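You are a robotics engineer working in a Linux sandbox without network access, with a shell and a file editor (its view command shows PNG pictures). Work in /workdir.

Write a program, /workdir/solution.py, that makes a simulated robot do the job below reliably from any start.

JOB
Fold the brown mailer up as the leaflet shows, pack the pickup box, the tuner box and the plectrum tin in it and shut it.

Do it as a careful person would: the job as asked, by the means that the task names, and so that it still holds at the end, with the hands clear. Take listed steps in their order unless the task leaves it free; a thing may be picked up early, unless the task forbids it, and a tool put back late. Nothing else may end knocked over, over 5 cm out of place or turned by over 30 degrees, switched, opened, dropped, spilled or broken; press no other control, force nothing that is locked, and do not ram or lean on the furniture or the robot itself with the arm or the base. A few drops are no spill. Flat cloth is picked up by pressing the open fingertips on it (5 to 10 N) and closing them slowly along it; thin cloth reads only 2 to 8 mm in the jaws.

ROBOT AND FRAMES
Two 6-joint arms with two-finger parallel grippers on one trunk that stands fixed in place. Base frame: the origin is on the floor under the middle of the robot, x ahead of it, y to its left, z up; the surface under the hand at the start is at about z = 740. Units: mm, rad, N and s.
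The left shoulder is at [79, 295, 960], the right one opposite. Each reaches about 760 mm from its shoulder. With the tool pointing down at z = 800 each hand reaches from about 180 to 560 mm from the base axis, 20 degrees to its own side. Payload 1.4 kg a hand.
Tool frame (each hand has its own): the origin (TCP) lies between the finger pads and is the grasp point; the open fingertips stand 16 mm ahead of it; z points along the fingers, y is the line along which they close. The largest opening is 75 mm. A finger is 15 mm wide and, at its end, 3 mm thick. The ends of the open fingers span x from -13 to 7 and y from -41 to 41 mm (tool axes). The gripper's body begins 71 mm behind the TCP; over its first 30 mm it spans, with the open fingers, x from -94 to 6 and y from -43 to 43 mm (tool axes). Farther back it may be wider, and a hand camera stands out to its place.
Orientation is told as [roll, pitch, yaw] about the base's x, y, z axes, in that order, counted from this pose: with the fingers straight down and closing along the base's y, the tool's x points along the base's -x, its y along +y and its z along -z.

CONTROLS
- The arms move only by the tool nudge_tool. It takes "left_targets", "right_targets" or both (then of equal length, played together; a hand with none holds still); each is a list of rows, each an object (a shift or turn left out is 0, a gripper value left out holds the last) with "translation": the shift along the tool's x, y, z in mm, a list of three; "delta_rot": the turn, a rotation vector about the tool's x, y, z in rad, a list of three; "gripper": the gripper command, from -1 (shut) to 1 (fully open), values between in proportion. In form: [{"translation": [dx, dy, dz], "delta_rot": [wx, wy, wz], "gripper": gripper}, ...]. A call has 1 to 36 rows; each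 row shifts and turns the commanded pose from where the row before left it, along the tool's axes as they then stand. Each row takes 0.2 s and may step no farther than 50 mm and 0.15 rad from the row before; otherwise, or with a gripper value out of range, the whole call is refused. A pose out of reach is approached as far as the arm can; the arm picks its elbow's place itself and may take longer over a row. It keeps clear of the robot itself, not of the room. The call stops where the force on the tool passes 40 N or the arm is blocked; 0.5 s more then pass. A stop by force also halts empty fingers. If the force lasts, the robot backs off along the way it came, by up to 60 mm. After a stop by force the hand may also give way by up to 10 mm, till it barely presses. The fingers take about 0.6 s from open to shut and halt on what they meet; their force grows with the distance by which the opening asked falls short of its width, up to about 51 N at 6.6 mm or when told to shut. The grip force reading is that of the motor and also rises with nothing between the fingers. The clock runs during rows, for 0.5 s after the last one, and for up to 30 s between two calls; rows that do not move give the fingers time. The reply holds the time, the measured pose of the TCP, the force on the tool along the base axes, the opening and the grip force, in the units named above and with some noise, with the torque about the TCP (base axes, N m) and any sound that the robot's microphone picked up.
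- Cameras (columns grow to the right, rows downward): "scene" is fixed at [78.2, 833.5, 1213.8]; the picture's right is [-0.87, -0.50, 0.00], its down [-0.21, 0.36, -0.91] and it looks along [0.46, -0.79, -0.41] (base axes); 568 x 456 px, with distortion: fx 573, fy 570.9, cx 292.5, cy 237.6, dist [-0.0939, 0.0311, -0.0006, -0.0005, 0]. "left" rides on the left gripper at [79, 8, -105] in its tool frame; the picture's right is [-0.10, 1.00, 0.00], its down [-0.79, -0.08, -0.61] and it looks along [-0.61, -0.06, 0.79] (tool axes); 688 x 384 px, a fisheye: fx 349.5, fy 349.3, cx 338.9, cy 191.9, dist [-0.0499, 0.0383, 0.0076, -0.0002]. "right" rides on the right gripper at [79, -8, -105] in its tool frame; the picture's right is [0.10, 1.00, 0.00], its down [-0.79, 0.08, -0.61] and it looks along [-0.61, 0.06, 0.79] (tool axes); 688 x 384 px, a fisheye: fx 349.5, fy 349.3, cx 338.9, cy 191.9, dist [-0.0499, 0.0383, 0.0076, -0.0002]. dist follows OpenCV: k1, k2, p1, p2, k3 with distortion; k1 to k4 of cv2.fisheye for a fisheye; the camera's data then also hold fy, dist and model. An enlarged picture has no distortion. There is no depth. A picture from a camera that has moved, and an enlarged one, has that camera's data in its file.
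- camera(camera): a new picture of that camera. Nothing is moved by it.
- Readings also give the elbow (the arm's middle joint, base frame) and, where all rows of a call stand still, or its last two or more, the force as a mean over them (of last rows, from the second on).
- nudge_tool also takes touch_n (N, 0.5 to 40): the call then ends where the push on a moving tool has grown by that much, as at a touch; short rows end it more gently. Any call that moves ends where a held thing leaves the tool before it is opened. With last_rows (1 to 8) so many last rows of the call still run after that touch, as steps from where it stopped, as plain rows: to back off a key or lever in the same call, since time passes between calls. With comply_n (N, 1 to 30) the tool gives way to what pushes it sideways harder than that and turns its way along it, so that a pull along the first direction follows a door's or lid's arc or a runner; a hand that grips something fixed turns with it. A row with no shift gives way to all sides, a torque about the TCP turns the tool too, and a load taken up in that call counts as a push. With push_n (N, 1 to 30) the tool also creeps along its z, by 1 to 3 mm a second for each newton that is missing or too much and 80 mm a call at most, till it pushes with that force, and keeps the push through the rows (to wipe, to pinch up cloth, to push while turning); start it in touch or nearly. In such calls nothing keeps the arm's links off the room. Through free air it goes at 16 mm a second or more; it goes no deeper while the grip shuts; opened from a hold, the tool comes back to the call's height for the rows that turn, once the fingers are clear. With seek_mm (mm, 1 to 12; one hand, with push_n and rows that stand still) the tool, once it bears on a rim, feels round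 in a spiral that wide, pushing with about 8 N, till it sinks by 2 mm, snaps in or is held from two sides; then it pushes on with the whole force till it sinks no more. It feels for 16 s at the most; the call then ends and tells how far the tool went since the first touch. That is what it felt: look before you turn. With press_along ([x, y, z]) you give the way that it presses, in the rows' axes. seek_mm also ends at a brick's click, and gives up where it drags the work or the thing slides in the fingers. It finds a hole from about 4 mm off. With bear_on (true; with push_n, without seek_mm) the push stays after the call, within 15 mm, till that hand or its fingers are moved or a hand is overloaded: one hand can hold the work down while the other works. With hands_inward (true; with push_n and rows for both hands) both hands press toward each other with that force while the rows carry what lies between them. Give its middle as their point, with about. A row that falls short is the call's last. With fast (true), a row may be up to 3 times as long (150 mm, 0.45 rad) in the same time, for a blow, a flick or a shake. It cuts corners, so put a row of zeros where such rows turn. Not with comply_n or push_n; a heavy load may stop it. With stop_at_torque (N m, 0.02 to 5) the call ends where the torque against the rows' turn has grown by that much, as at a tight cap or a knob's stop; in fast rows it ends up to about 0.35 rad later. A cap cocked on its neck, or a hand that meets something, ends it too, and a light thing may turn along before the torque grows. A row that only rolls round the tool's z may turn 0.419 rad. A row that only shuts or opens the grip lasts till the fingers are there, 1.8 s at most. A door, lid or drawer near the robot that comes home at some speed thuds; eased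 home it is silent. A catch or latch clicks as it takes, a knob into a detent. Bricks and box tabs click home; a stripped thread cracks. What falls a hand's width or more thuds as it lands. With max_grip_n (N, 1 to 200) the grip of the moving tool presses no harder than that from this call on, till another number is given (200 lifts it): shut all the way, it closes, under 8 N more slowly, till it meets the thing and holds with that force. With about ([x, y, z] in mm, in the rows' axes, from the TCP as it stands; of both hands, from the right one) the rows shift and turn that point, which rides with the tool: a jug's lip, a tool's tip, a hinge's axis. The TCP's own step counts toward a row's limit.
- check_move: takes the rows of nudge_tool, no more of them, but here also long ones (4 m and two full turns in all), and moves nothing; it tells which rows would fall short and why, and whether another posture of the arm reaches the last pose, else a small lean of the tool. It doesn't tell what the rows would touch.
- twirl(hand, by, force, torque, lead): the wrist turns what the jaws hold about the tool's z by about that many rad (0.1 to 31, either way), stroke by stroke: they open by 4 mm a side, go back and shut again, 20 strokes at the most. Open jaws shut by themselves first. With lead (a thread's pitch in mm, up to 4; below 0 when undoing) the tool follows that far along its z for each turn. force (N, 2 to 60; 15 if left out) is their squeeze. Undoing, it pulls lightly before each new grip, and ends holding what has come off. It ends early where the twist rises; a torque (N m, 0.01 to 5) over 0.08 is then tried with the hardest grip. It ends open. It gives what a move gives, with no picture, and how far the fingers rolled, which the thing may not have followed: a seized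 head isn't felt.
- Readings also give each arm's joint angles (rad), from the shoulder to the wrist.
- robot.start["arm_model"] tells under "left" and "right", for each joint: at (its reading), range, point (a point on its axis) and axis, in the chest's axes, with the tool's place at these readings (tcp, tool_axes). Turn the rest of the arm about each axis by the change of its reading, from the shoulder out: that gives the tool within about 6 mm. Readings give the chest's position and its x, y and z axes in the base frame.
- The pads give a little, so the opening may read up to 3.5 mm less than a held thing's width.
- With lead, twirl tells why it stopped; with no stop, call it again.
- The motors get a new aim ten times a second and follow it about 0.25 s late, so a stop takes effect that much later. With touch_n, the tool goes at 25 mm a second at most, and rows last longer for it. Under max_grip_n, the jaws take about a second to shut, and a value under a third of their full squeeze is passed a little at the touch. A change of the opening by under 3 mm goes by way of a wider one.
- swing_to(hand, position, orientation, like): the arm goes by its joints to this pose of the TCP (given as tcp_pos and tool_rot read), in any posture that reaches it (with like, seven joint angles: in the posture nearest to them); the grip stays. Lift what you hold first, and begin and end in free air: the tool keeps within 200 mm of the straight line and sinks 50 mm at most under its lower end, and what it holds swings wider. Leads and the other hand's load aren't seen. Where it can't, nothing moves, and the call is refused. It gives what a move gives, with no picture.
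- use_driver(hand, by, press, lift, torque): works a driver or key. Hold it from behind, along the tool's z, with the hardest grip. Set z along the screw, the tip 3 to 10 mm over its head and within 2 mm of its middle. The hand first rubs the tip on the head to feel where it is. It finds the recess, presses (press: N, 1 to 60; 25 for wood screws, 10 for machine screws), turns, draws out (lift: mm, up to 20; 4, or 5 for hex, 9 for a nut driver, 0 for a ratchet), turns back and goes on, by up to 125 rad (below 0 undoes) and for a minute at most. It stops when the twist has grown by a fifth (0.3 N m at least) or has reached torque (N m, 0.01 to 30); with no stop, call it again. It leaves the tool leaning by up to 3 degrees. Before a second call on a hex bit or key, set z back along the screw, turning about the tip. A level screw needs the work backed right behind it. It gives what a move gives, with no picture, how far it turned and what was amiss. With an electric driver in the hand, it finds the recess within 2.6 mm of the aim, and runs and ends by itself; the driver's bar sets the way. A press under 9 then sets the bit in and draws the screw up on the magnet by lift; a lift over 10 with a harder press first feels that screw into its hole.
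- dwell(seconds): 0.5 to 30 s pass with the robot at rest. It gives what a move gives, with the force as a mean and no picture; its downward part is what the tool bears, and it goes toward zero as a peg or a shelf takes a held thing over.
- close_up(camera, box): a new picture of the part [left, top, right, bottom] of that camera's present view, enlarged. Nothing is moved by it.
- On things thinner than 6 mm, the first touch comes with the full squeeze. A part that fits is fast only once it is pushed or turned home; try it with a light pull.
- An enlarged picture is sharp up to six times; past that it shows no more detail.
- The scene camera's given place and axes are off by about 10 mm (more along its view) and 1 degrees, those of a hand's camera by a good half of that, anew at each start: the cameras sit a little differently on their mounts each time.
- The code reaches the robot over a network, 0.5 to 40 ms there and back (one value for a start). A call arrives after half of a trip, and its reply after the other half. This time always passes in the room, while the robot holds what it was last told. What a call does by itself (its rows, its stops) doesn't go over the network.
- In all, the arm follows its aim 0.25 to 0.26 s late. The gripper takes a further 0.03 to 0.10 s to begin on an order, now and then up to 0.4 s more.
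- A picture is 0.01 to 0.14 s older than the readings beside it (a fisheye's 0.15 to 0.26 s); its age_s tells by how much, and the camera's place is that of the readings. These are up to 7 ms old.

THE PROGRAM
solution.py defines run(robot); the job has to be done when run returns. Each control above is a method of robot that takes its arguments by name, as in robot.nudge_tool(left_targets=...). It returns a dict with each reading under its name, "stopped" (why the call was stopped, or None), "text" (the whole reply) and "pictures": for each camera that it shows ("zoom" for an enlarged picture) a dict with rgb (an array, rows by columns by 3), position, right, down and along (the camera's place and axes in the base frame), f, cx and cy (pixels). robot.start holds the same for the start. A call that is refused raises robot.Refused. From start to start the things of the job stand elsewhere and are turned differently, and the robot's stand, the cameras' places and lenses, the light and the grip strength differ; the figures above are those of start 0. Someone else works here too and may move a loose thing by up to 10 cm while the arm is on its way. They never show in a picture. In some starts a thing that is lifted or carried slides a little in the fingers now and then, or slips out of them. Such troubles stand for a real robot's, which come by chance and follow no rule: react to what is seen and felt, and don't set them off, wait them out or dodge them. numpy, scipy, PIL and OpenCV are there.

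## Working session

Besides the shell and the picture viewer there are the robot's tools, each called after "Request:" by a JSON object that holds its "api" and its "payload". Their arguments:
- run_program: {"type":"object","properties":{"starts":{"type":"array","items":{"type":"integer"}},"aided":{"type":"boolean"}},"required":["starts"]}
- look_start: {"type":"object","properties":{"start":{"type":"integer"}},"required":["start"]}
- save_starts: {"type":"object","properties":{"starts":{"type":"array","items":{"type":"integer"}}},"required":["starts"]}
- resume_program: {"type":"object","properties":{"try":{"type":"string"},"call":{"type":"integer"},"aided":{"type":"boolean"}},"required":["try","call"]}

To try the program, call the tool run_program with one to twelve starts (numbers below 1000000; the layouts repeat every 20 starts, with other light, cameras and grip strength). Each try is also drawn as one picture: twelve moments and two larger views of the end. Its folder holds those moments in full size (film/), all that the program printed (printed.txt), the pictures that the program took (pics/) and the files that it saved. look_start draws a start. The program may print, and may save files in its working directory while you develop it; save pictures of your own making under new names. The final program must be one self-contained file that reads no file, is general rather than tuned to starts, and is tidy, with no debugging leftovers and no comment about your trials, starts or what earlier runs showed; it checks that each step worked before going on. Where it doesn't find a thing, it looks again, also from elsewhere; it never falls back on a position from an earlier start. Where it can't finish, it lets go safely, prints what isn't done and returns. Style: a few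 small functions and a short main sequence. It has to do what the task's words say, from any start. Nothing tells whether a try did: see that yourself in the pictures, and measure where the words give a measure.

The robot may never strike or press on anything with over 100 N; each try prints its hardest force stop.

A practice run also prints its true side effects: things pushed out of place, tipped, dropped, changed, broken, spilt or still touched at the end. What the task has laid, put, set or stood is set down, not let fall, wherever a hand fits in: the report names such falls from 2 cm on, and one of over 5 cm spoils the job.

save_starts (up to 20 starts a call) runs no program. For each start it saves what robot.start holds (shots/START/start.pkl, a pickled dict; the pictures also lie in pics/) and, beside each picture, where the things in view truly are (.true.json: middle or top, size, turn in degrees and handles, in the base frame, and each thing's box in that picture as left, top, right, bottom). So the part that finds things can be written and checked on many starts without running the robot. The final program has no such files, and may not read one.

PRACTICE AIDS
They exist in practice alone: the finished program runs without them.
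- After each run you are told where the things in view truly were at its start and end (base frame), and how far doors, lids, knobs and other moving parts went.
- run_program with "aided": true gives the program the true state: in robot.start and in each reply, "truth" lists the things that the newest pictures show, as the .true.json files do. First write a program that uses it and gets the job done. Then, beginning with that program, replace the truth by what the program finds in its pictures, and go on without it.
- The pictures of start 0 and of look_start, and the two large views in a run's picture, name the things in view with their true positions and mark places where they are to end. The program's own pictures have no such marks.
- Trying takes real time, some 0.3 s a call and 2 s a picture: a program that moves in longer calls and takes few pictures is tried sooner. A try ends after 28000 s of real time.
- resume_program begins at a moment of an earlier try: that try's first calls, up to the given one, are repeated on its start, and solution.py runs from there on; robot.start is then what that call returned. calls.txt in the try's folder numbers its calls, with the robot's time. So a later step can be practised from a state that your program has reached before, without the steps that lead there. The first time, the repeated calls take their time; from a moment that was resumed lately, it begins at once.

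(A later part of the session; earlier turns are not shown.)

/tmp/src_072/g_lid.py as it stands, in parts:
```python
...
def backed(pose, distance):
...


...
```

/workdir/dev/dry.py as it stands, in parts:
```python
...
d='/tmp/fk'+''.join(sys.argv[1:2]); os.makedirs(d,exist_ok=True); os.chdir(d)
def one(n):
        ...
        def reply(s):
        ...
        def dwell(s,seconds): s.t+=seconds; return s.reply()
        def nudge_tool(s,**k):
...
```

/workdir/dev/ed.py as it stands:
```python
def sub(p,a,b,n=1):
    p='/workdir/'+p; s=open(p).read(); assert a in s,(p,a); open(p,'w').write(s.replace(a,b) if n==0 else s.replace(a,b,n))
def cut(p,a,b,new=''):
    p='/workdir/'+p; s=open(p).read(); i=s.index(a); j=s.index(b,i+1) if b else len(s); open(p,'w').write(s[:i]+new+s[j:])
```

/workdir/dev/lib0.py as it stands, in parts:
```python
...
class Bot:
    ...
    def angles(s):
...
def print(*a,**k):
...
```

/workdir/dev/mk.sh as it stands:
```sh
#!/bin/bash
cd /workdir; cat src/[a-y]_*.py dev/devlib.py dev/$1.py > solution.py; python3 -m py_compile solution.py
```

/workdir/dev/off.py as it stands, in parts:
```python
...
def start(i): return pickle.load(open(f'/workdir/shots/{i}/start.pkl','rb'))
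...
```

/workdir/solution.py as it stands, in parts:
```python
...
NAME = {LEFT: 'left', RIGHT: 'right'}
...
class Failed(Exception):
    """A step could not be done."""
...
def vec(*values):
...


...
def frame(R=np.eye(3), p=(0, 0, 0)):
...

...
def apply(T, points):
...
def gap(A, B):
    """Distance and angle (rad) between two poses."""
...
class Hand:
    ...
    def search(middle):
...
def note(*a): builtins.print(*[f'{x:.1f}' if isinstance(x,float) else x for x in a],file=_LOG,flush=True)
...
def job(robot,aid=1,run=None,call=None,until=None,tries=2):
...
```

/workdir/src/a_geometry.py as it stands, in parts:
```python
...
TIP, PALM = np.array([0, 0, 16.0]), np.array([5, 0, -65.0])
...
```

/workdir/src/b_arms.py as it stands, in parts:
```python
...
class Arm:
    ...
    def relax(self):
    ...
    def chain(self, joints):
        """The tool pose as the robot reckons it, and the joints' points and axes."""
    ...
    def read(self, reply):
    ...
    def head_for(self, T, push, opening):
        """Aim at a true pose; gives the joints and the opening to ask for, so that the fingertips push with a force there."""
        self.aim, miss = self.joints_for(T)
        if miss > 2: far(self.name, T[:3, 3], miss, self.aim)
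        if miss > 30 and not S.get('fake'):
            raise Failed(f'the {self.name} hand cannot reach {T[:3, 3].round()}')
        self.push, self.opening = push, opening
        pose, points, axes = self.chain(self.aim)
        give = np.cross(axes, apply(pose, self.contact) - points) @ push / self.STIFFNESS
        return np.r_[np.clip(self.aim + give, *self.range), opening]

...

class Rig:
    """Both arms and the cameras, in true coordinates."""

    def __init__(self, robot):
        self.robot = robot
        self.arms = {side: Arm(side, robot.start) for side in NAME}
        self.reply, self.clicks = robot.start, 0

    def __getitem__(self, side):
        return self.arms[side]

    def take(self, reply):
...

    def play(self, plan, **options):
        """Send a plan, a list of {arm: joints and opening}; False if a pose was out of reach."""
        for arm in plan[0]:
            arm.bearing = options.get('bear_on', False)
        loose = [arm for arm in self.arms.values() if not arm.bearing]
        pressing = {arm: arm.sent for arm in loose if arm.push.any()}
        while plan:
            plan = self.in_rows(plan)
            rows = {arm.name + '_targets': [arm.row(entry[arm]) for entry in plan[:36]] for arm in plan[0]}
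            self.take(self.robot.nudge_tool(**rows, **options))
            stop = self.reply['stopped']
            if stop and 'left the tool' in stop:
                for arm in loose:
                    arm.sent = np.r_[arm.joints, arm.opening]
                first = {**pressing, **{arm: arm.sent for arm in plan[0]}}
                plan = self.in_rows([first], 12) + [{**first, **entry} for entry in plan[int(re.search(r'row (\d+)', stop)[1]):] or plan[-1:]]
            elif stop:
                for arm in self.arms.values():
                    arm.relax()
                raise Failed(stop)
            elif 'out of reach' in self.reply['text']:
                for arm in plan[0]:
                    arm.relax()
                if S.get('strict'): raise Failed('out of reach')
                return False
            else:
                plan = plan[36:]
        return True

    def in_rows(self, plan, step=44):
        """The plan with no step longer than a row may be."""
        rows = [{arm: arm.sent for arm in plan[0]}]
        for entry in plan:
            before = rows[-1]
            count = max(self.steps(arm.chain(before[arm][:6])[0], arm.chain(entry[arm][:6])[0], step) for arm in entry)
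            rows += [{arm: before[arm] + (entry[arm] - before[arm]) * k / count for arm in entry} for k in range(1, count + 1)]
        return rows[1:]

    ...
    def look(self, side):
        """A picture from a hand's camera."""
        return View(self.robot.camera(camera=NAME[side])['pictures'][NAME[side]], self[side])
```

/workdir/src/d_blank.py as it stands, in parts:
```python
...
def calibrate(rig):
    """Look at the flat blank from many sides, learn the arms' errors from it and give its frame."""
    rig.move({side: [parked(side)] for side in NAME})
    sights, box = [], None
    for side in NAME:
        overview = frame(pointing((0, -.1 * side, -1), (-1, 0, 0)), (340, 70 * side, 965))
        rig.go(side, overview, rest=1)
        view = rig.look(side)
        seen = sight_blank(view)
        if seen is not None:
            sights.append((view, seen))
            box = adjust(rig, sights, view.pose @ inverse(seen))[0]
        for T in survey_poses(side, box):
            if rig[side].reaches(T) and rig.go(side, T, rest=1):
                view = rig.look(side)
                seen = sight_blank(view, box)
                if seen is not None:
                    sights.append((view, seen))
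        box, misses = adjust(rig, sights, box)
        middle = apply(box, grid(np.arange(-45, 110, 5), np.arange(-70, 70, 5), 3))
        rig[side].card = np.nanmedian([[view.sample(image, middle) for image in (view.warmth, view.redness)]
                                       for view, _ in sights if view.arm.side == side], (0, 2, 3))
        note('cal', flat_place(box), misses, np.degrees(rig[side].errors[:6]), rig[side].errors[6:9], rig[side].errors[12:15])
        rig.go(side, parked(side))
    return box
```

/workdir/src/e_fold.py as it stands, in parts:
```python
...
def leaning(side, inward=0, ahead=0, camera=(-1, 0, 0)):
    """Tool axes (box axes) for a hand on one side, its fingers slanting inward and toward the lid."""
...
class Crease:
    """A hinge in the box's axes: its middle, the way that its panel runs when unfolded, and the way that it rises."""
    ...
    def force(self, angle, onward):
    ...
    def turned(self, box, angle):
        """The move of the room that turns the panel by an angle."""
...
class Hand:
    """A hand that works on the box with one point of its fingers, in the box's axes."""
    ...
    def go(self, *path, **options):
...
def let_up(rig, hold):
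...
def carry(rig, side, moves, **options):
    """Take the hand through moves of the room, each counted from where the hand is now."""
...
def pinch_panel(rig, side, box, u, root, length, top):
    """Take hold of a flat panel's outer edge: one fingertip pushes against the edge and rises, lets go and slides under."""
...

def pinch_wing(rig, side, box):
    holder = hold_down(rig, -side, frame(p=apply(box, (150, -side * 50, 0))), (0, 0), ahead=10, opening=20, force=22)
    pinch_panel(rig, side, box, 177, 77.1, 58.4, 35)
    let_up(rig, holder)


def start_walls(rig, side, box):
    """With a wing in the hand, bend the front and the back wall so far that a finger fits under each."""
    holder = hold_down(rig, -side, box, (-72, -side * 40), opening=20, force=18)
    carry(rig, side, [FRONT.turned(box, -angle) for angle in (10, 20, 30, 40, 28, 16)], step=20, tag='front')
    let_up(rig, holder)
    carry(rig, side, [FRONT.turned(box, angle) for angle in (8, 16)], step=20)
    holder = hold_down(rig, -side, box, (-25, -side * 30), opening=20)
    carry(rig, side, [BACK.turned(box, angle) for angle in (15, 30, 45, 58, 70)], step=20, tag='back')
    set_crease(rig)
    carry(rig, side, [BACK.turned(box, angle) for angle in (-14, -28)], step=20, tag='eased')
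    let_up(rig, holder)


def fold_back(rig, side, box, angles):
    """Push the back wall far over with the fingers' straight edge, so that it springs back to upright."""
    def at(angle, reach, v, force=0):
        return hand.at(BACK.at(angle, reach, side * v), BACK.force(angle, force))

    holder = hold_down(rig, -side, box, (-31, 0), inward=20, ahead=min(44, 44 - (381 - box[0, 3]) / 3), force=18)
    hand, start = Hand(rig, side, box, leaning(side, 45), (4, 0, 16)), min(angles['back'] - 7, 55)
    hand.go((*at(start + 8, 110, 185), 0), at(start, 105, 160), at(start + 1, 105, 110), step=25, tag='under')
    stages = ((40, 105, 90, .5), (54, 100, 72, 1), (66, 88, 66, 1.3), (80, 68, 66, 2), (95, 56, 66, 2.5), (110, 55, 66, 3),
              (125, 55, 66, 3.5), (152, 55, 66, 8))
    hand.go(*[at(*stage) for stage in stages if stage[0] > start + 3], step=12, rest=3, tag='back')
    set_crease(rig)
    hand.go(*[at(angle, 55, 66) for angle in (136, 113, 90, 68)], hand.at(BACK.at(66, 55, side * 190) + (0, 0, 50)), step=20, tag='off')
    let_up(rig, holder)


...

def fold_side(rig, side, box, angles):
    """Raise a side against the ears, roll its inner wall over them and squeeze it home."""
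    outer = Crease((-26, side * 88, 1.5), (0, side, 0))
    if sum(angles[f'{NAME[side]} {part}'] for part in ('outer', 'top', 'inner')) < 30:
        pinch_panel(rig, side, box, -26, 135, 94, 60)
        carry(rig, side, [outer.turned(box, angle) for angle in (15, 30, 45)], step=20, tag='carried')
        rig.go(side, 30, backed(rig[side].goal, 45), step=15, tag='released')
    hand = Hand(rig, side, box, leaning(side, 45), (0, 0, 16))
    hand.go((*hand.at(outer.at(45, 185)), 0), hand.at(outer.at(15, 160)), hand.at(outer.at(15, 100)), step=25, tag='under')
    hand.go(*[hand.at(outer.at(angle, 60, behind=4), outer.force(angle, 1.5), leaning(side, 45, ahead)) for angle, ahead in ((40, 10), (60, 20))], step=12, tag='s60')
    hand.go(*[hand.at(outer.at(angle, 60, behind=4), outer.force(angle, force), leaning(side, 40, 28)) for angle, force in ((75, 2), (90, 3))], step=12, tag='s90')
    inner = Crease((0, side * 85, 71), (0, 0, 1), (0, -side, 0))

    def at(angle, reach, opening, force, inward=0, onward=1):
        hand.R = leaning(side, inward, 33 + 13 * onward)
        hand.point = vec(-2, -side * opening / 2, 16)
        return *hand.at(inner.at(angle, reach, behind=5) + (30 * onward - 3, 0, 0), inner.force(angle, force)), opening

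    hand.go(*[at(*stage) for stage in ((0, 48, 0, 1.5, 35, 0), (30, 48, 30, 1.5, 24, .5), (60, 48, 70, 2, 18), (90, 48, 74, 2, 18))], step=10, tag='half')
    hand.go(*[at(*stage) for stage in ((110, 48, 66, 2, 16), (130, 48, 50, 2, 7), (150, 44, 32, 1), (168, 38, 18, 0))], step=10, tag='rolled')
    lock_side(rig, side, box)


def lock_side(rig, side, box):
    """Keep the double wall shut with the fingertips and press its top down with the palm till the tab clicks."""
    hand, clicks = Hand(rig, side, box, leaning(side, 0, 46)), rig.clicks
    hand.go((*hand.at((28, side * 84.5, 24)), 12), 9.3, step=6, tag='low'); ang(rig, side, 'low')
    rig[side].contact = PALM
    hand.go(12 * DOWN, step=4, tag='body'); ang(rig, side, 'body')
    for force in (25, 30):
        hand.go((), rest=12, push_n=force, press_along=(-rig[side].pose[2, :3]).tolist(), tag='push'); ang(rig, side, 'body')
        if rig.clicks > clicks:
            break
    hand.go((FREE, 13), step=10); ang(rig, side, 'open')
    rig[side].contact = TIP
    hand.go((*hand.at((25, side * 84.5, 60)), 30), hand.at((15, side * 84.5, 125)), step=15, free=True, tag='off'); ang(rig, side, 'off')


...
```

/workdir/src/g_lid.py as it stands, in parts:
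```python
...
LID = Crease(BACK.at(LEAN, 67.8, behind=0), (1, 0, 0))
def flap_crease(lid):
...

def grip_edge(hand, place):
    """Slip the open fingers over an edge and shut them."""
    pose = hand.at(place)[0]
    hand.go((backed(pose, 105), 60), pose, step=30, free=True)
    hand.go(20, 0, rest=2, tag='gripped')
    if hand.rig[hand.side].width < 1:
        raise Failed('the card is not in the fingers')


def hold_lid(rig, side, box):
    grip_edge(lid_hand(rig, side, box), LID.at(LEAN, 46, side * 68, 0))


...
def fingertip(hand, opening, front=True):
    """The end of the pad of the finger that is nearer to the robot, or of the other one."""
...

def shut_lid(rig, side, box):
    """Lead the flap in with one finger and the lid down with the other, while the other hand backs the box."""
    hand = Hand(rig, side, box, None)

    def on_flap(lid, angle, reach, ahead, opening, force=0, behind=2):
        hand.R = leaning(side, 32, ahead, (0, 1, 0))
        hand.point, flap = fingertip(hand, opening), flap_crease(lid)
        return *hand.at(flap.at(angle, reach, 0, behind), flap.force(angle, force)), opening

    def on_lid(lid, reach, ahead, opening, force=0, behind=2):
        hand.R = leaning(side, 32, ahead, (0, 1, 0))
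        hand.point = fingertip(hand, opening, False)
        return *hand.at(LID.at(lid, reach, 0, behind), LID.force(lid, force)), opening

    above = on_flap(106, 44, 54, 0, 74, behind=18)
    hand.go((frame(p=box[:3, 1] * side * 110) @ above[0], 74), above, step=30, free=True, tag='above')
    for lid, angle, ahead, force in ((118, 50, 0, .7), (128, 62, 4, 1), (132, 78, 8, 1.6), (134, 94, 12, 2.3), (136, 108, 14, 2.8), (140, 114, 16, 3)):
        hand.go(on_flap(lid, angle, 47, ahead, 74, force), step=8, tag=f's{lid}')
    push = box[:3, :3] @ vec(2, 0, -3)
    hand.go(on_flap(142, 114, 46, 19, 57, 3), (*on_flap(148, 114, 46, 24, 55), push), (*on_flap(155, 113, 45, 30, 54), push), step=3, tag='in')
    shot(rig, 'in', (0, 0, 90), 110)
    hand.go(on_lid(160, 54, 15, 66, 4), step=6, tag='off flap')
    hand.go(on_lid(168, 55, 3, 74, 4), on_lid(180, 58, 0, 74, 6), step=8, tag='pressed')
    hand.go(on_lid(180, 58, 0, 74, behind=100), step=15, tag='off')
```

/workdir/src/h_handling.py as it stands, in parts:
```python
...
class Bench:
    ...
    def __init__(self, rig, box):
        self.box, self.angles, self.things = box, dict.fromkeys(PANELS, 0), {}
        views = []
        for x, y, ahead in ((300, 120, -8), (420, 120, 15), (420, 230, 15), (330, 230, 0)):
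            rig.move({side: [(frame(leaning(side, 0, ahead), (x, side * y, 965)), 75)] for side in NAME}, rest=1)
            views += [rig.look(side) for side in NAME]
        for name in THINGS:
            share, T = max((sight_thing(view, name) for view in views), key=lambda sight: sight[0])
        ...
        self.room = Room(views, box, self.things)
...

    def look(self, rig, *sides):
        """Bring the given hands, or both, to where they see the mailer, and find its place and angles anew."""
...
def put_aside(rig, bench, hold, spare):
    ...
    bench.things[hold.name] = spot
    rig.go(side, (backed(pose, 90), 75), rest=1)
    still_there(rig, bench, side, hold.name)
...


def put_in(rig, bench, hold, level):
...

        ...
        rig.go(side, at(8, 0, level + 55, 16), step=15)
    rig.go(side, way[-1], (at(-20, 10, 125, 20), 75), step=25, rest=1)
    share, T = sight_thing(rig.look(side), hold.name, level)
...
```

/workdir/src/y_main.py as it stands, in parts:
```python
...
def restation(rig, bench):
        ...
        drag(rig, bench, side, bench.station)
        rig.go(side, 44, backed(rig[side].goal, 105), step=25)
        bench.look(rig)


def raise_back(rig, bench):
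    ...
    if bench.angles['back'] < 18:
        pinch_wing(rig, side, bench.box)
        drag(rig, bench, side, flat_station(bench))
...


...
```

```bash
cd /workdir
dev/py - <<'E'
from ed import *
sub('src/b_arms.py','''        give = np.cross(axes, apply(pose, self.contact) - points) @ push / self.STIFFNESS
''','''        levers = np.cross(axes, apply(pose, self.contact) - points)
        give = levers @ push / self.STIFFNESS
        give /= max(1, np.linalg.norm(give @ levers) / 138, abs(give[1]) / .14)
''')
cut('src/b_arms.py','    def play(self','    def in_rows','''    def play(self, plan, **options):
        """Send a plan, a list of {arm: joints and opening}; False if a pose was out of reach."""
        for arm in plan[0]:
            arm.bearing = options.get('bear_on', False)
        loose = [arm for arm in self.arms.values() if not arm.bearing]
        pressing, shortfalls = {arm: arm.sent for arm in loose if arm.push.any()}, 0
        while plan and shortfalls < 4:
            plan, before = self.in_rows(plan), {arm: arm.sent for arm in plan[0]}
            rows = {arm.name + '_targets': [arm.row(entry[arm]) for entry in plan[:36]] for arm in plan[0]}
            self.take(self.robot.nudge_tool(**rows, **options))
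            stop = self.reply['stopped']
            short = re.findall(r'(\\w+) hand out of reach.*?row (\\d+).*?short by ([\\d.]+) mm and ([\\d.]+)', self.reply['text'])
            if stop and 'left the tool' in stop:
                for arm in loose:
                    arm.sent = np.r_[arm.joints, arm.opening]
                first = {**pressing, **{arm: arm.sent for arm in plan[0]}}
                plan = self.in_rows([first], 12) + [{**first, **entry} for entry in plan[int(re.search(r'row (\\d+)', stop)[1]):] or plan[-1:]]
            elif stop:
                for arm in self.arms.values():
                    arm.relax()
                raise Failed(stop)
            elif short:
                row, misses = int(short[0][1]), {name: vec(*miss) for name, _, *miss in short}
                for arm in plan[0]:
                    arm.fall_short([before, *plan][row - 1][arm], plan[row - 1][arm], misses.get(arm.name, 0))
                plan, shortfalls = plan[row:], shortfalls + 1
                note('   short', row, short, len(plan))
            else:
                if 'out of reach' in self.reply['text']: note('   UNPARSED', self.reply['text'][:400])
                plan = plan[36:]
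        return not shortfalls

''')
sub('src/b_arms.py','''

class Rig:''','''
    def fall_short(self, start, end, miss):
        """Note where the command stands after a row that missed its end by a distance and an angle."""
        length = gap(self.chain(start[:6])[0], self.chain(end[:6])[0])
        self.sent = end + (start - end) * min(1, np.sum(miss * vec(1, 100)) / (length @ vec(1, 100) + 1e-6))


class Rig:''')
sub('src/b_arms.py','''        """A picture from a hand's camera."""
''','''        """A picture from a hand's camera, once the arm has stopped swinging."""
        self.take(self.robot.dwell(seconds=.7))
''')
sub('src/d_blank.py','rig.go(side, overview, rest=1)','rig.go(side, overview)')
sub('src/d_blank.py','rig.go(side, T, rest=1)','rig.go(side, T)')
sub('src/h_handling.py','for side in NAME}, rest=1)','for side in NAME})',0)
sub('src/h_handling.py','(backed(pose, 90), 75), rest=1)','(backed(pose, 90), 75))')
sub('src/h_handling.py','step=25, rest=1)','step=25)')
sub('src/e_fold.py','''(95, 56, 66, 2.5), (110, 55, 66, 3),
              (125, 55, 66, 3.5), (152, 55, 66, 8))''','''(95, 60, 66, 2.5), (110, 61, 66, 3.5),
              (125, 62, 66, 4), (138, 63, 66, 6), (149, 63, 66, 12))''')
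sub('src/e_fold.py','(-72, -side * 40), opening=20, force=18)','(-72, -side * 40), ahead=-10, opening=20, force=18)')
sub('src/e_fold.py',"""(0, 0), ahead=10, opening=20, force=22)
    pinch_panel(rig, side, box, 177, 77.1, 58.4, 35)
    let_up(rig, holder)
""","""(0, 0), 18, 10, opening=20, force=22)
    pinch_panel(rig, side, box, 177, 77.1, 58.4, 35)
    let_up(rig, holder)
""")
sub('src/e_fold.py',"""def pinch_wing(rig, side, box):
""","""def grip_edge(hand, place, opening=60, distance=105):
    \"\"\"Slip the open fingers over an edge and shut them.\"\"\"
    pose = hand.at(place)[0]
    hand.go((backed(pose, distance), opening), pose, step=30, free=True)
    hand.go(20, 0, rest=2, tag='gripped')
    if hand.rig[hand.side].width < 1:
        raise Failed('the card is not in the fingers')


def pinch_wing(rig, side, box, angles):
    if angles[NAME[side] + ' wing'] > 18:
        return grip_edge(Hand(rig, side, box, leaning(side, 45)), (177, side * 104, 28), 52, 70)
""")
cut('src/g_lid.py','def grip_edge','def hold_lid')
sub('src/y_main.py','pinch_wing(rig, side, bench.box)','pinch_wing(rig, side, bench.box, bench.angles)')
cut('src/g_lid.py','def shut_lid',None,'''def shut_lid(rig, side, box):
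    """Lead the flap round with the front finger, take lid and flap down between both, and press the lid home with the rear one."""
    hand = Hand(rig, side, box, None)

    def at(place, ahead, opening, force, front=True):
        hand.R = leaning(side, 32, ahead, (0, 1, 0))
        hand.point = fingertip(hand, opening, front)
        return *hand.at(place, force), opening

    def on_flap(lid, angle, ahead, force, reach=45, behind=2):
        return at(flap_crease(lid).at(angle, reach, 0, behind), ahead, 74, flap_crease(lid).force(angle, force))

    def on_both(lid, angle, reach):
        front = flap_crease(lid).at(angle, 43, 0, 2)
        u, _, w = LID.at(lid, reach, 0, 2) - front
        return at(front - (2, 0, 0), np.degrees(np.arctan2(w, u)), np.hypot(u, w), vec(1, 0, -2.5))

    def on_lid(lid, reach, ahead, opening, force, behind=2):
        return at(LID.at(lid, reach, 0, behind), ahead, opening, LID.force(lid, force), False)

    above = on_flap(106, 44, 0, 0, 54, 18)
    hand.go((frame(p=box[:3, 1] * side * 110) @ above[0], 74), above, step=30, free=True, tag='above')
    hand.go(on_flap(118, 50, 0, .7), on_flap(128, 64, -2, 1), step=8, tag='s128')
    for stage in ((131, 80, 68), (134, 94, 64), (137, 106, 60), (141, 114, 57), (148, 114, 55), (155, 113, 54)):
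        hand.go(on_both(*stage), step=5, tag=f'v{stage[0]}')
    hand.go(on_lid(160, 54, 15, 66, 4), step=6, tag='off flap')
    hand.go(on_lid(168, 55, 3, 74, 4), on_lid(180, 58, 0, 74, 6), step=8, tag='pressed')
    hand.go(on_lid(180, 58, 0, 74, 0, 100), step=15, tag='off')
''')
E
cat > dev/e28.py <<'E'
def run(robot): job(robot,1,'081_start5',372,tries=1)
E
dev/mk.sh e27; cat > /tmp/t.py <<'E'
exec(open('/workdir/solution.py').read().split('# ---------------------------------------------------------------- DEV')[0])
for lid,angle,reach in ((131, 80, 68), (134, 94, 64), (137, 106, 60), (141, 114, 57), (148, 114, 55), (155, 113, 54)):
    f=flap_crease(lid).at(angle,43,0,2); u,_,w=LID.at(lid,reach,0,2)-f; print(lid,f.round(),round(np.degrees(np.arctan2(w,u))),round(np.hypot(u,w)))
print(flap_crease(128).at(64,45,0,2))
E
python3 /tmp/t.py; python3 dev/dry.py 11 13 5
```

```text
131 [-45.   0. 124.] -2 60
134 [-41.   0. 110.] 6 57
137 [-36.   0.  99.] 13 53
141 [-32.   0.  91.] 18 50
148 [-34.   0.  79.] 23 51
155 [-35.   0.  68.] 29 52
[-47.16531855   0.         140.01472468]
11 lane 60 t 797 calls 267 the lid's/?:l9; shutting the/c126:r11
13 lane -75 t 828 calls 282 the right side/around:r12; the lid's/gripped:r9; shutting the/bear:r10; shutting the/c126:r11
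5 lane -35 t 825 calls 282 the right side/around:r6; shutting the/c126:r12
```

```bash
cd /workdir; dev/py - <<'E'
from ed import *
cut('src/e_fold.py','def fold_side','def lock_side','''def fold_side(rig, side, box, angles):
    """Raise a side against the ears and roll its inner wall over them. A side that is already curled is taken between open fingers."""
    outer, inner = Crease((-26, side * 88, 1.5), (0, side, 0)), Crease((0, side * 85, 71), (0, 0, 1), (0, -side, 0))
    rise, curl = angles[NAME[side] + ' outer'], angles[NAME[side] + ' top'] + angles[NAME[side] + ' inner']
    if rise + curl < 30:
        pinch_panel(rig, side, box, -26, 135, 94, 60)
        carry(rig, side, [outer.turned(box, angle) for angle in (15, 30, 45)], step=20, tag='carried')
        rig.go(side, 30, backed(rig[side].goal, 45), step=15, tag='released')
    opening, under = (74, outer.at(np.clip(rise - 8, 7, 15), 62)) if curl > 60 else (0, outer.at(15, 100))
    hand = Hand(rig, side, box, leaning(side, 45), (0, side * opening / 2, 16))
    hand.go((*hand.at(outer.at(45, 185)), opening), hand.at(outer.at(15, 160)), hand.at(under), step=25, tag='under')
    hand.go(*[hand.at(outer.at(angle, 60, behind=4), outer.force(angle, force), leaning(side, inward, ahead))
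              for angle, force, inward, ahead in ((40, 1.5, 45, 10), (60, 1.5, 45, 20), (75, 2, 40, 28), (90, 3, 40, 28))], step=12, tag='s90')

    def at(angle, reach, opening, force, inward=0, onward=1):
        hand.R = leaning(side, inward, 33 + 13 * onward)
        hand.point = vec(-2, -side * opening / 2, 16)
        return *hand.at(inner.at(angle, reach, behind=5) + (30 * onward - 3, 0, 0), inner.force(angle, force)), opening

    if curl <= 60:
        hand.go(*[at(*stage) for stage in ((0, 48, 0, 1.5, 35, 0), (30, 48, 30, 1.5, 24, .5), (60, 48, 70, 2, 18), (90, 48, 74, 2, 18))], step=10, tag='half')
    hand.go(*[at(*stage) for stage in ((110, 48, 66, 2, 16), (130, 48, 50, 2, 7), (150, 44, 32, 1), (168, 38, 18, 0))], step=10, tag='rolled')
    lock_side(rig, side, box)


''')
sub('src/e_fold.py',"""    rig[side].contact = PALM
""","""    if gap(rig[side].pose, rig[side].goal)[0] > 25:
        raise Failed('the double wall is not between the fingers')
    rig[side].contact = PALM
""")
E
dev/mk.sh e27; python3 dev/dry.py 2
```

```text
2 lane 90 t 805 calls 269 the back wall/?:r24; the back wall/pinch:r10; the right side/around:r9; the right side/flat:r13; the right side/off:r12; the lid's/?:l10; the lid's/?:l6; the lid's/?:l18; the lid's/behind:l7; shutting the/c126:r5
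```

Request:
{"api": "run_program", "payload": {"starts": [20,22,23,25,28,31,33,35,36,39], "aided": true}}

```text
start 20: the program ran to its end; ended at 1041 s after 466 calls; force stops 0; side effects: none; picture: runs/082_start20/film.png
truly, at the start (base frame, mm): brown mailer middle [378.0, 130.0, 741.0], turned -112.0 degrees; pickup box middle [511.0, 378.0, 749.0], turned -94.0 degrees; brown mailer inside top [382.0, 129.0, 743.0], turned -112.0 degrees; tuner box middle [480.0, -163.0, 748.0], turned -37.0 degrees; plectrum tin middle [357.0, -183.0, 748.0], turned -171.0 degrees; brown mailer right inner wall middle [304.0, -51.0, 741.0], turned to -0.0 degrees (shut 90.0, open 0.0); brown mailer right wall top middle [318.0, -18.0, 741.0], turned to -0.0 degrees (shut 90.0, open 0.0); brown mailer right outer wall middle [332.0, 17.0, 741.0], turned to 0.0 degrees (shut 90.0, open 0.0); brown mailer right back ear middle [415.0, -1.0, 741.0], turned to 0.0 degrees (shut 90.0, open 0.0); brown mailer left front ear middle [341.0, 262.0, 741.0], turned to -0.0 degrees (shut 90.0, open 0.0); brown mailer left outer wall middle [425.0, 244.0, 741.0], turned to -0.0 degrees (shut 90.0, open 0.0); brown mailer right front ear middle [260.0, 63.0, 741.0], turned to -0.0 degrees (shut 90.0, open 0.0); brown mailer left wall top middle [439.0, 278.0, 741.0], turned to -0.0 degrees (shut 90.0, open 0.0); brown mailer front wall middle [299.0, 163.0, 741.0], turned to 0.0 degrees (shut 90.0, open 0.0); brown mailer left inner wall middle [453.0, 312.0, 741.0], turned to -0.0 degrees (shut 90.0, open 0.0); brown mailer right lid wing middle [496.0, -28.0, 741.0], turned to 0.0 degrees (shut 90.0, open 0.0)
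truly, at the end (base frame, mm): brown mailer middle [387.0, 94.0, 741.0], turned -93.0 degrees; pickup box middle [403.0, 99.0, 752.0], turned 86.0 degrees; brown mailer inside top [391.0, 94.0, 743.0], turned -93.0 degrees; tuner box middle [398.0, 100.0, 769.0], turned 86.0 degrees; plectrum tin middle [395.0, 98.0, 786.0], turned -93.0 degrees; brown mailer right wall top middle [383.0, 9.0, 809.0], turned to 90.7 degrees (shut 90.0, open 0.0); brown mailer right lid wing middle [380.0, 23.0, 819.0], turned to 103.1 degrees (shut 90.0, open 0.0); brown mailer left lid wing middle [386.0, 166.0, 819.0], turned to 103.1 degrees (shut 90.0, open 0.0); brown mailer left wall top middle [391.0, 179.0, 809.0], turned to 92.8 degrees (shut 90.0, open 0.0); brown mailer tuck flap middle [327.0, 97.0, 862.0], turned to 47.9 degrees (shut 90.0, open 0.0); brown mailer right outer wall middle [383.0, 6.0, 776.0], turned to 89.6 degrees (shut 90.0, open 0.0); brown mailer left outer wall middle [391.0, 183.0, 776.0], turned to 89.6 degrees (shut 90.0, open 0.0); brown mailer left inner wall middle [391.0, 175.0, 776.0], turned to 86.6 degrees (shut 90.0, open 0.0); brown mailer lid middle [397.0, 94.0, 839.0], turned to 52.5 degrees (shut 90.0, open 0.0); brown mailer front wall middle [336.0, 96.0, 775.0], turned to 91.1 degrees (shut 90.0, open 0.0); brown mailer back wall middle [438.0, 92.0, 776.0], turned to 91.1 degrees (shut 90.0, open 0.0)
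truly, parts that move: brown mailer right inner wall turns from 90 (shut) to 0 (open) degrees: -0 at the start, -0 to 127.1 on the way, 88.7 at the end; brown mailer right wall top turns from 90 (shut) to 0 (open) degrees: -0 at the start, -1.7 to 93.2 on the way, 90.7 at the end; brown mailer right outer wall turns from 90 (shut) to 0 (open) degrees: 0 at the start, 0 to 90.5 on the way, 89.6 at the end; brown mailer right back ear turns from 90 (shut) to 0 (open) degrees: 0 at the start, -23.1 to 143.7 on the way, 89.4 at the end; brown mailer left front ear turns from 90 (shut) to 0 (open) degrees: -0 at the start, -6 to 159.5 on the way, 90 at the end; brown mailer left outer wall turns from 90 (shut) to 0 (open) degrees: -0 at the start, -0 to 90.5 on the way, 89.6 at the end; brown mailer right front ear turns from 90 (shut) to 0 (open) degrees: -0 at the start, -6 to 161.3 on the way, 89.5 at the end; brown mailer left wall top turns from 90 (shut) to 0 (open) degrees: -0 at the start, -0 to 94.2 on the way, 92.8 at the end

start 22: the program ran to its end; ended at 1006 s after 443 calls; force stops 1, the hardest at 40 N; side effects: none; picture: runs/082_start22/film.png
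truly, at the start (base frame, mm): brown mailer middle [373.0, 4.0, 741.0], turned -57.0 degrees; pickup box middle [605.0, 321.0, 749.0], turned 54.0 degrees; brown mailer inside top [376.0, 6.0, 743.0], turned -57.0 degrees; tuner box middle [588.0, -64.0, 748.0], turned -172.0 degrees; plectrum tin middle [637.0, -169.0, 748.0], turned 138.0 degrees; brown mailer left outer wall middle [305.0, 106.0, 741.0], turned to -0.0 degrees (shut 90.0, open 0.0); brown mailer left wall top middle [284.0, 137.0, 741.0], turned to -0.0 degrees (shut 90.0, open 0.0); brown mailer right front ear middle [362.0, -132.0, 741.0], turned to -0.0 degrees (shut 90.0, open 0.0); brown mailer front wall middle [301.0, -43.0, 741.0], turned to 0.0 degrees (shut 90.0, open 0.0); brown mailer left inner wall middle [264.0, 167.0, 741.0], turned to -0.0 degrees (shut 90.0, open 0.0); brown mailer left back ear middle [383.0, 140.0, 741.0], turned to 0.0 degrees (shut 90.0, open 0.0); brown mailer left front ear middle [243.0, 47.0, 741.0], turned to -0.0 degrees (shut 90.0, open 0.0); brown mailer right outer wall middle [440.0, -98.0, 741.0], turned to -0.0 degrees (shut 90.0, open 0.0); brown mailer right wall top middle [461.0, -130.0, 741.0], turned to -0.0 degrees (shut 90.0, open 0.0); brown mailer back wall middle [444.0, 51.0, 741.0], turned to -0.0 degrees (shut 90.0, open 0.0); brown mailer left lid wing middle [457.0, 182.0, 741.0], turned to 0.0 degrees (shut 90.0, open 0.0)
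truly, at the end (base frame, mm): brown mailer middle [385.0, 81.0, 741.0], turned -88.0 degrees; brown mailer left wall top middle [381.0, 166.0, 809.0], turned to 93.0 degrees (shut 90.0, open 0.0); brown mailer right wall top middle [388.0, -4.0, 810.0], turned to 89.4 degrees (shut 90.0, open 0.0); brown mailer left outer wall middle [381.0, 170.0, 776.0], turned to 89.6 degrees (shut 90.0, open 0.0); brown mailer right outer wall middle [389.0, -7.0, 776.0], turned to 89.6 degrees (shut 90.0, open 0.0); brown mailer left inner wall middle [381.0, 163.0, 776.0], turned to 86.4 degrees (shut 90.0, open 0.0); brown mailer left lid wing middle [384.0, 153.0, 783.0], turned to 103.2 degrees (shut 90.0, open 0.0); brown mailer right inner wall middle [388.0, 0.0, 776.0], turned to 90.0 degrees (shut 90.0, open 0.0); brown mailer right lid wing middle [390.0, 10.0, 783.0], turned to 103.2 degrees (shut 90.0, open 0.0); brown mailer lid middle [385.0, 81.0, 807.0], turned to 91.5 degrees (shut 90.0, open 0.0); brown mailer front wall middle [333.0, 79.0, 775.0], turned to 89.2 degrees (shut 90.0, open 0.0); brown mailer back wall middle [436.0, 83.0, 776.0], turned to 91.1 degrees (shut 90.0, open 0.0); red patch lead middle [334.0, -305.0, 743.0]; red plug middle [433.0, -275.0, 747.0], turned -90.0 degrees; red plug middle [433.0, -335.0, 747.0], turned -90.0 degrees; yellow plug middle [423.0, -395.0, 745.0], turned -90.0 degrees
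truly, parts that move: brown mailer left outer wall turns from 90 (shut) to 0 (open) degrees: -0 at the start, -0 to 90.5 on the way, 89.6 at the end; brown mailer left wall top turns from 90 (shut) to 0 (open) degrees: -0 at the start, -0.1 to 94.3 on the way, 93 at the end; brown mailer right front ear turns from 90 (shut) to 0 (open) degrees: -0 at the start, -5.6 to 157.3 on the way, 89.4 at the end; brown mailer front wall turns from 90 (shut) to 0 (open) degrees: 0 at the start, 0 to 137.7 on the way, 89.2 at the end; brown mailer left inner wall turns from 90 (shut) to 0 (open) degrees: -0 at the start, -0.1 to 128.7 on the way, 86.4 at the end; brown mailer left back ear turns from 90 (shut) to 0 (open) degrees: 0 at the start, -31.6 to 144.3 on the way, 89.5 at the end; brown mailer left front ear turns from 90 (shut) to 0 (open) degrees: -0 at the start, -5.6 to 159.6 on the way, 89.9 at the end; brown mailer right outer wall turns from 90 (shut) to 0 (open) degrees: -0 at the start, -0 to 90.4 on the way, 89.6 at the end

start 23: the program ran to its end; ended at 1141 s after 553 calls; force stops 1, the hardest at 41 N; side effects: none; picture: runs/082_start23/film.png
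truly, at the start (base frame, mm): brown mailer middle [311.0, 18.0, 741.0], turned -112.0 degrees; pickup box middle [516.0, 202.0, 749.0], turned -166.0 degrees; brown mailer inside top [314.0, 17.0, 743.0], turned -112.0 degrees; tuner box middle [367.0, -304.0, 748.0], turned 29.0 degrees; plectrum tin middle [393.0, -217.0, 748.0], turned 9.0 degrees; brown mailer left outer wall middle [357.0, 132.0, 741.0], turned to -0.0 degrees (shut 90.0, open 0.0); brown mailer left front ear middle [273.0, 150.0, 741.0], turned to -0.0 degrees (shut 90.0, open 0.0); brown mailer left wall top middle [371.0, 166.0, 741.0], turned to -0.0 degrees (shut 90.0, open 0.0); brown mailer front wall middle [232.0, 50.0, 741.0], turned to 0.0 degrees (shut 90.0, open 0.0); brown mailer left back ear middle [429.0, 86.0, 741.0], turned to 0.0 degrees (shut 90.0, open 0.0); brown mailer left inner wall middle [384.0, 200.0, 741.0], turned to -0.0 degrees (shut 90.0, open 0.0); brown mailer back wall middle [390.0, -14.0, 741.0], turned to -0.0 degrees (shut 90.0, open 0.0); brown mailer right inner wall middle [237.0, -164.0, 741.0], turned to -0.0 degrees (shut 90.0, open 0.0); brown mailer right wall top middle [250.0, -130.0, 741.0], turned to -0.0 degrees (shut 90.0, open 0.0); brown mailer right outer wall middle [264.0, -95.0, 741.0], turned to -0.0 degrees (shut 90.0, open 0.0); brown mailer right back ear middle [348.0, -113.0, 741.0], turned to 0.0 degrees (shut 90.0, open 0.0)
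truly, at the end (base frame, mm): brown mailer middle [385.0, 23.0, 741.0], turned -90.0 degrees; pickup box middle [399.0, 22.0, 752.0], turned 88.0 degrees; brown mailer inside top [389.0, 23.0, 743.0], turned -90.0 degrees; tuner box middle [401.0, 25.0, 769.0], turned 88.0 degrees; plectrum tin middle [401.0, 27.0, 786.0], turned 91.0 degrees; brown mailer right wall top middle [385.0, -62.0, 810.0], turned to 89.1 degrees (shut 90.0, open 0.0); brown mailer right lid wing middle [382.0, -48.0, 819.0], turned to 103.1 degrees (shut 90.0, open 0.0); brown mailer left wall top middle [386.0, 108.0, 809.0], turned to 94.3 degrees (shut 90.0, open 0.0); brown mailer left lid wing middle [383.0, 94.0, 819.0], turned to 103.1 degrees (shut 90.0, open 0.0); brown mailer tuck flap middle [326.0, 24.0, 865.0], turned to 43.3 degrees (shut 90.0, open 0.0); brown mailer left outer wall middle [386.0, 112.0, 776.0], turned to 89.6 degrees (shut 90.0, open 0.0); brown mailer right outer wall middle [385.0, -66.0, 776.0], turned to 89.6 degrees (shut 90.0, open 0.0); brown mailer left inner wall middle [386.0, 104.0, 776.0], turned to 85.0 degrees (shut 90.0, open 0.0); brown mailer lid middle [396.0, 23.0, 839.0], turned to 53.2 degrees (shut 90.0, open 0.0); brown mailer front wall middle [334.0, 23.0, 775.0], turned to 91.1 degrees (shut 90.0, open 0.0); brown mailer back wall middle [437.0, 23.0, 776.0], turned to 90.4 degrees (shut 90.0, open 0.0)
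truly, parts that move: brown mailer left outer wall turns from 90 (shut) to 0 (open) degrees: -0 at the start, -0 to 90.4 on the way, 89.6 at the end; brown mailer left front ear turns from 90 (shut) to 0 (open) degrees: -0 at the start, -4.5 to 156.9 on the way, 89.8 at the end; brown mailer left wall top turns from 90 (shut) to 0 (open) degrees: -0 at the start, -0 to 94.4 on the way, 94.3 at the end; brown mailer front wall turns from 90 (shut) to 0 (open) degrees: 0 at the start, 0 to 137.1 on the way, 91.1 at the end; brown mailer left back ear turns from 90 (shut) to 0 (open) degrees: 0 at the start, -20.3 to 141.9 on the way, 89.5 at the end; brown mailer left inner wall turns from 90 (shut) to 0 (open) degrees: -0 at the start, -0 to 102.2 on the way, 85 at the end; brown mailer back wall turns from 90 (shut) to 0 (open) degrees: -0 at the start, -0.1 to 143.8 on the way, 90.4 at the end; brown mailer right inner wall turns from 90 (shut) to 0 (open) degrees: -0 at the start, -0 to 130 on the way, 90.3 at the end

start 25: the program ran to its end; ended at 1035 s after 464 calls; force stops 0; side effects: none; picture: runs/082_start25/film.png
truly, at the start (base frame, mm): brown mailer middle [351.0, 14.0, 741.0], turned -78.0 degrees; pickup box middle [577.0, 213.0, 749.0], turned -113.0 degrees; brown mailer inside top [355.0, 14.0, 743.0], turned -78.0 degrees; tuner box middle [424.0, -273.0, 748.0], turned -86.0 degrees; plectrum tin middle [563.0, -224.0, 748.0], turned 77.0 degrees; brown mailer left outer wall middle [325.0, 133.0, 741.0], turned to -0.0 degrees (shut 90.0, open 0.0); brown mailer left wall top middle [317.0, 170.0, 741.0], turned to -0.0 degrees (shut 90.0, open 0.0); brown mailer right inner wall middle [393.0, -178.0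, 741.0], turned to -0.0 degrees (shut 90.0, open 0.0); brown mailer left front ear middle [246.0, 101.0, 741.0], turned to -0.0 degrees (shut 90.0, open 0.0); brown mailer left inner wall middle [309.0, 205.0, 741.0], turned to -0.0 degrees (shut 90.0, open 0.0); brown mailer right wall top middle [385.0, -143.0, 741.0], turned to -0.0 degrees (shut 90.0, open 0.0); brown mailer left back ear middle [410.0, 137.0, 741.0], turned to 0.0 degrees (shut 90.0, open 0.0); brown mailer right outer wall middle [377.0, -106.0, 741.0], turned to -0.0 degrees (shut 90.0, open 0.0); brown mailer right front ear middle [292.0, -110.0, 741.0], turned to -0.0 degrees (shut 90.0, open 0.0); brown mailer front wall middle [268.0, -5.0, 741.0], turned to 0.0 degrees (shut 90.0, open 0.0); brown mailer back wall middle [435.0, 32.0, 741.0], turned to -0.0 degrees (shut 90.0, open 0.0)
truly, at the end (base frame, mm): brown mailer middle [391.0, -37.0, 741.0], turned -92.0 degrees; brown mailer right wall top middle [388.0, -123.0, 810.0], turned to 89.5 degrees (shut 90.0, open 0.0); brown mailer left wall top middle [394.0, 48.0, 809.0], turned to 94.1 degrees (shut 90.0, open 0.0); brown mailer right outer wall middle [388.0, -126.0, 776.0], turned to 89.6 degrees (shut 90.0, open 0.0); brown mailer right inner wall middle [389.0, -119.0, 776.0], turned to 89.9 degrees (shut 90.0, open 0.0); brown mailer left outer wall middle [394.0, 51.0, 776.0], turned to 89.6 degrees (shut 90.0, open 0.0); brown mailer right lid wing middle [391.0, -109.0, 783.0], turned to 103.2 degrees (shut 90.0, open 0.0); brown mailer left inner wall middle [393.0, 44.0, 776.0], turned to 85.3 degrees (shut 90.0, open 0.0); brown mailer left lid wing middle [395.0, 34.0, 783.0], turned to 103.2 degrees (shut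 90.0, open 0.0); brown mailer lid middle [391.0, -37.0, 807.0], turned to 91.5 degrees (shut 90.0, open 0.0); brown mailer front wall middle [339.0, -36.0, 775.0], turned to 88.9 degrees (shut 90.0, open 0.0); brown mailer tuck flap middle [342.0, -36.0, 774.0], turned to 88.1 degrees (shut 90.0, open 0.0); brown mailer back wall middle [442.0, -39.0, 776.0], turned to 91.1 degrees (shut 90.0, open 0.0); red plug middle [383.0, -425.0, 747.0], turned -90.0 degrees; red patch lead middle [284.0, -455.0, 743.0]; red plug middle [383.0, -485.0, 747.0], turned -90.0 degrees
truly, parts that move: brown mailer left outer wall turns from 90 (shut) to 0 (open) degrees: -0 at the start, -0 to 90.5 on the way, 89.6 at the end; brown mailer left wall top turns from 90 (shut) to 0 (open) degrees: -0 at the start, -0.1 to 94.4 on the way, 94.1 at the end; brown mailer right inner wall turns from 90 (shut) to 0 (open) degrees: -0 at the start, -0 to 128 on the way, 89.9 at the end; brown mailer left front ear turns from 90 (shut) to 0 (open) degrees: -0 at the start, -4.2 to 158.6 on the way, 89.6 at the end; brown mailer left inner wall turns from 90 (shut) to 0 (open) degrees: -0 at the start, -0.1 to 95.9 on the way, 85.3 at the end; brown mailer right wall top turns from 90 (shut) to 0 (open) degrees: -0 at the start, -0 to 91.5 on the way, 89.5 at the end; brown mailer left back ear turns from 90 (shut) to 0 (open) degrees: 0 at the start, -27.9 to 144.3 on the way, 89.5 at the end; brown mailer right outer wall turns from 90 (shut) to 0 (open) degrees: -0 at the start, -0 to 90.4 on the way, 89.6 at the end

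start 28: the program ran to its end; ended at 162 s after 116 calls; force stops 0; side effects: none; picture: runs/082_start28/film.png
truly, at the start (base frame, mm): brown mailer middle [371.0, 98.0, 741.0], turned -89.0 degrees; pickup box middle [505.0, 267.0, 749.0], turned -151.0 degrees; brown mailer inside top [375.0, 98.0, 743.0], turned -89.0 degrees; tuner box middle [508.0, -139.0, 748.0], turned -100.0 degrees; plectrum tin middle [597.0, -168.0, 748.0], turned 74.0 degrees; brown mailer right inner wall middle [375.0, -99.0, 741.0], turned to -0.0 degrees (shut 90.0, open 0.0); brown mailer right wall top middle [375.0, -62.0, 741.0], turned to -0.0 degrees (shut 90.0, open 0.0); brown mailer right front ear middle [289.0, -12.0, 741.0], turned to -0.0 degrees (shut 90.0, open 0.0); brown mailer right outer wall middle [374.0, -25.0, 741.0], turned to -0.0 degrees (shut 90.0, open 0.0); brown mailer right back ear middle [458.0, -8.0, 741.0], turned to 0.0 degrees (shut 90.0, open 0.0); brown mailer front wall middle [286.0, 96.0, 741.0], turned to 0.0 degrees (shut 90.0, open 0.0); red plug middle [383.0, -325.0, 747.0], turned -90.0 degrees; brown mailer left front ear middle [285.0, 204.0, 741.0], turned to -0.0 degrees (shut 90.0, open 0.0); brown mailer left outer wall middle [369.0, 220.0, 741.0], turned to -0.0 degrees (shut 90.0, open 0.0); red patch lead middle [284.0, -355.0, 743.0]; brown mailer left wall top middle [368.0, 258.0, 741.0], turned to -0.0 degrees (shut 90.0, open 0.0)
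truly, at the end (base frame, mm): brown mailer middle [339.0, 103.0, 742.0], turned -82.0 degrees; pickup box middle [509.0, 296.0, 749.0], turned -180.0 degrees; brown mailer inside top [343.0, 104.0, 743.0], turned -82.0 degrees; tuner box middle [508.0, -139.0, 748.0], turned -100.0 degrees; plectrum tin middle [597.0, -168.0, 748.0], turned 74.0 degrees; brown mailer left inner wall middle [313.0, 298.0, 742.0], turned to 0.0 degrees (shut 90.0, open 0.0); brown mailer left wall top middle [318.0, 262.0, 742.0], turned to -0.0 degrees (shut 90.0, open 0.0); brown mailer right front ear middle [270.0, -14.0, 742.0], turned to 0.0 degrees (shut 90.0, open 0.0); brown mailer left outer wall middle [323.0, 225.0, 742.0], turned to -0.0 degrees (shut 90.0, open 0.0); brown mailer right wall top middle [360.0, -55.0, 742.0], turned to 0.0 degrees (shut 90.0, open 0.0); brown mailer right inner wall middle [365.0, -91.0, 742.0], turned to 0.0 degrees (shut 90.0, open 0.0); brown mailer left front ear middle [241.0, 199.0, 742.0], turned to 0.0 degrees (shut 90.0, open 0.0); brown mailer right outer wall middle [355.0, -18.0, 742.0], turned to 0.0 degrees (shut 90.0, open 0.0); brown mailer left back ear middle [408.0, 221.0, 742.0], turned to 0.2 degrees (shut 90.0, open 0.0); brown mailer front wall middle [254.0, 92.0, 742.0], turned to 0.0 degrees (shut 90.0, open 0.0); brown mailer right back ear middle [436.0, 8.0, 742.0], turned to 0.0 degrees (shut 90.0, open 0.0)
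truly, parts that move: brown mailer right inner wall turns from 90 (shut) to 0 (open) degrees: -0 at the start, -0 to -0 on the way, 0 at the end; brown mailer right wall top turns from 90 (shut) to 0 (open) degrees: -0 at the start, -0 to -0 on the way, 0 at the end; brown mailer right front ear turns from 90 (shut) to 0 (open) degrees: -0 at the start, -0 to -0 on the way, 0 at the end; brown mailer right outer wall turns from 90 (shut) to 0 (open) degrees: -0 at the start, -0 to -0 on the way, 0 at the end; brown mailer right back ear turns from 90 (shut) to 0 (open) degrees: 0 at the start, 0 to 0 on the way, 0 at the end; brown mailer front wall turns from 90 (shut) to 0 (open) degrees: 0 at the start, 0 to 0 on the way, 0 at the end; brown mailer left front ear turns from 90 (shut) to 0 (open) degrees: -0 at the start, -0 to -0 on the way, 0 at the end; brown mailer left outer wall turns from 90 (shut) to 0 (open) degrees: -0 at the start, -0 to -0 on the way, -0 at the end

start 31: the program ran to its end; ended at 1044 s after 476 calls; force stops 0; side effects: none; picture: runs/082_start31/film.png
truly, at the start (base frame, mm): brown mailer middle [306.0, 58.0, 741.0], turned -89.0 degrees; pickup box middle [563.0, 291.0, 749.0], turned -32.0 degrees; brown mailer inside top [310.0, 58.0, 743.0], turned -89.0 degrees; tuner box middle [446.0, -137.0, 748.0], turned -48.0 degrees; plectrum tin middle [472.0, -229.0, 748.0], turned -157.0 degrees; brown mailer right inner wall middle [311.0, -138.0, 741.0], turned to -0.0 degrees (shut 90.0, open 0.0); brown mailer right wall top middle [310.0, -102.0, 741.0], turned to -0.0 degrees (shut 90.0, open 0.0); brown mailer right outer wall middle [309.0, -65.0, 741.0], turned to -0.0 degrees (shut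 90.0, open 0.0); brown mailer right back ear middle [393.0, -48.0, 741.0], turned to 0.0 degrees (shut 90.0, open 0.0); red plug middle [383.0, -325.0, 747.0], turned -90.0 degrees; brown mailer right lid wing middle [477.0, -40.0, 741.0], turned to 0.0 degrees (shut 90.0, open 0.0); brown mailer left outer wall middle [303.0, 180.0, 741.0], turned to -0.0 degrees (shut 90.0, open 0.0); brown mailer right front ear middle [225.0, -52.0, 741.0], turned to -0.0 degrees (shut 90.0, open 0.0); brown mailer left wall top middle [302.0, 218.0, 741.0], turned to -0.0 degrees (shut 90.0, open 0.0); brown mailer left front ear middle [219.0, 163.0, 741.0], turned to -0.0 degrees (shut 90.0, open 0.0); brown mailer left back ear middle [387.0, 168.0, 741.0], turned to 0.0 degrees (shut 90.0, open 0.0)
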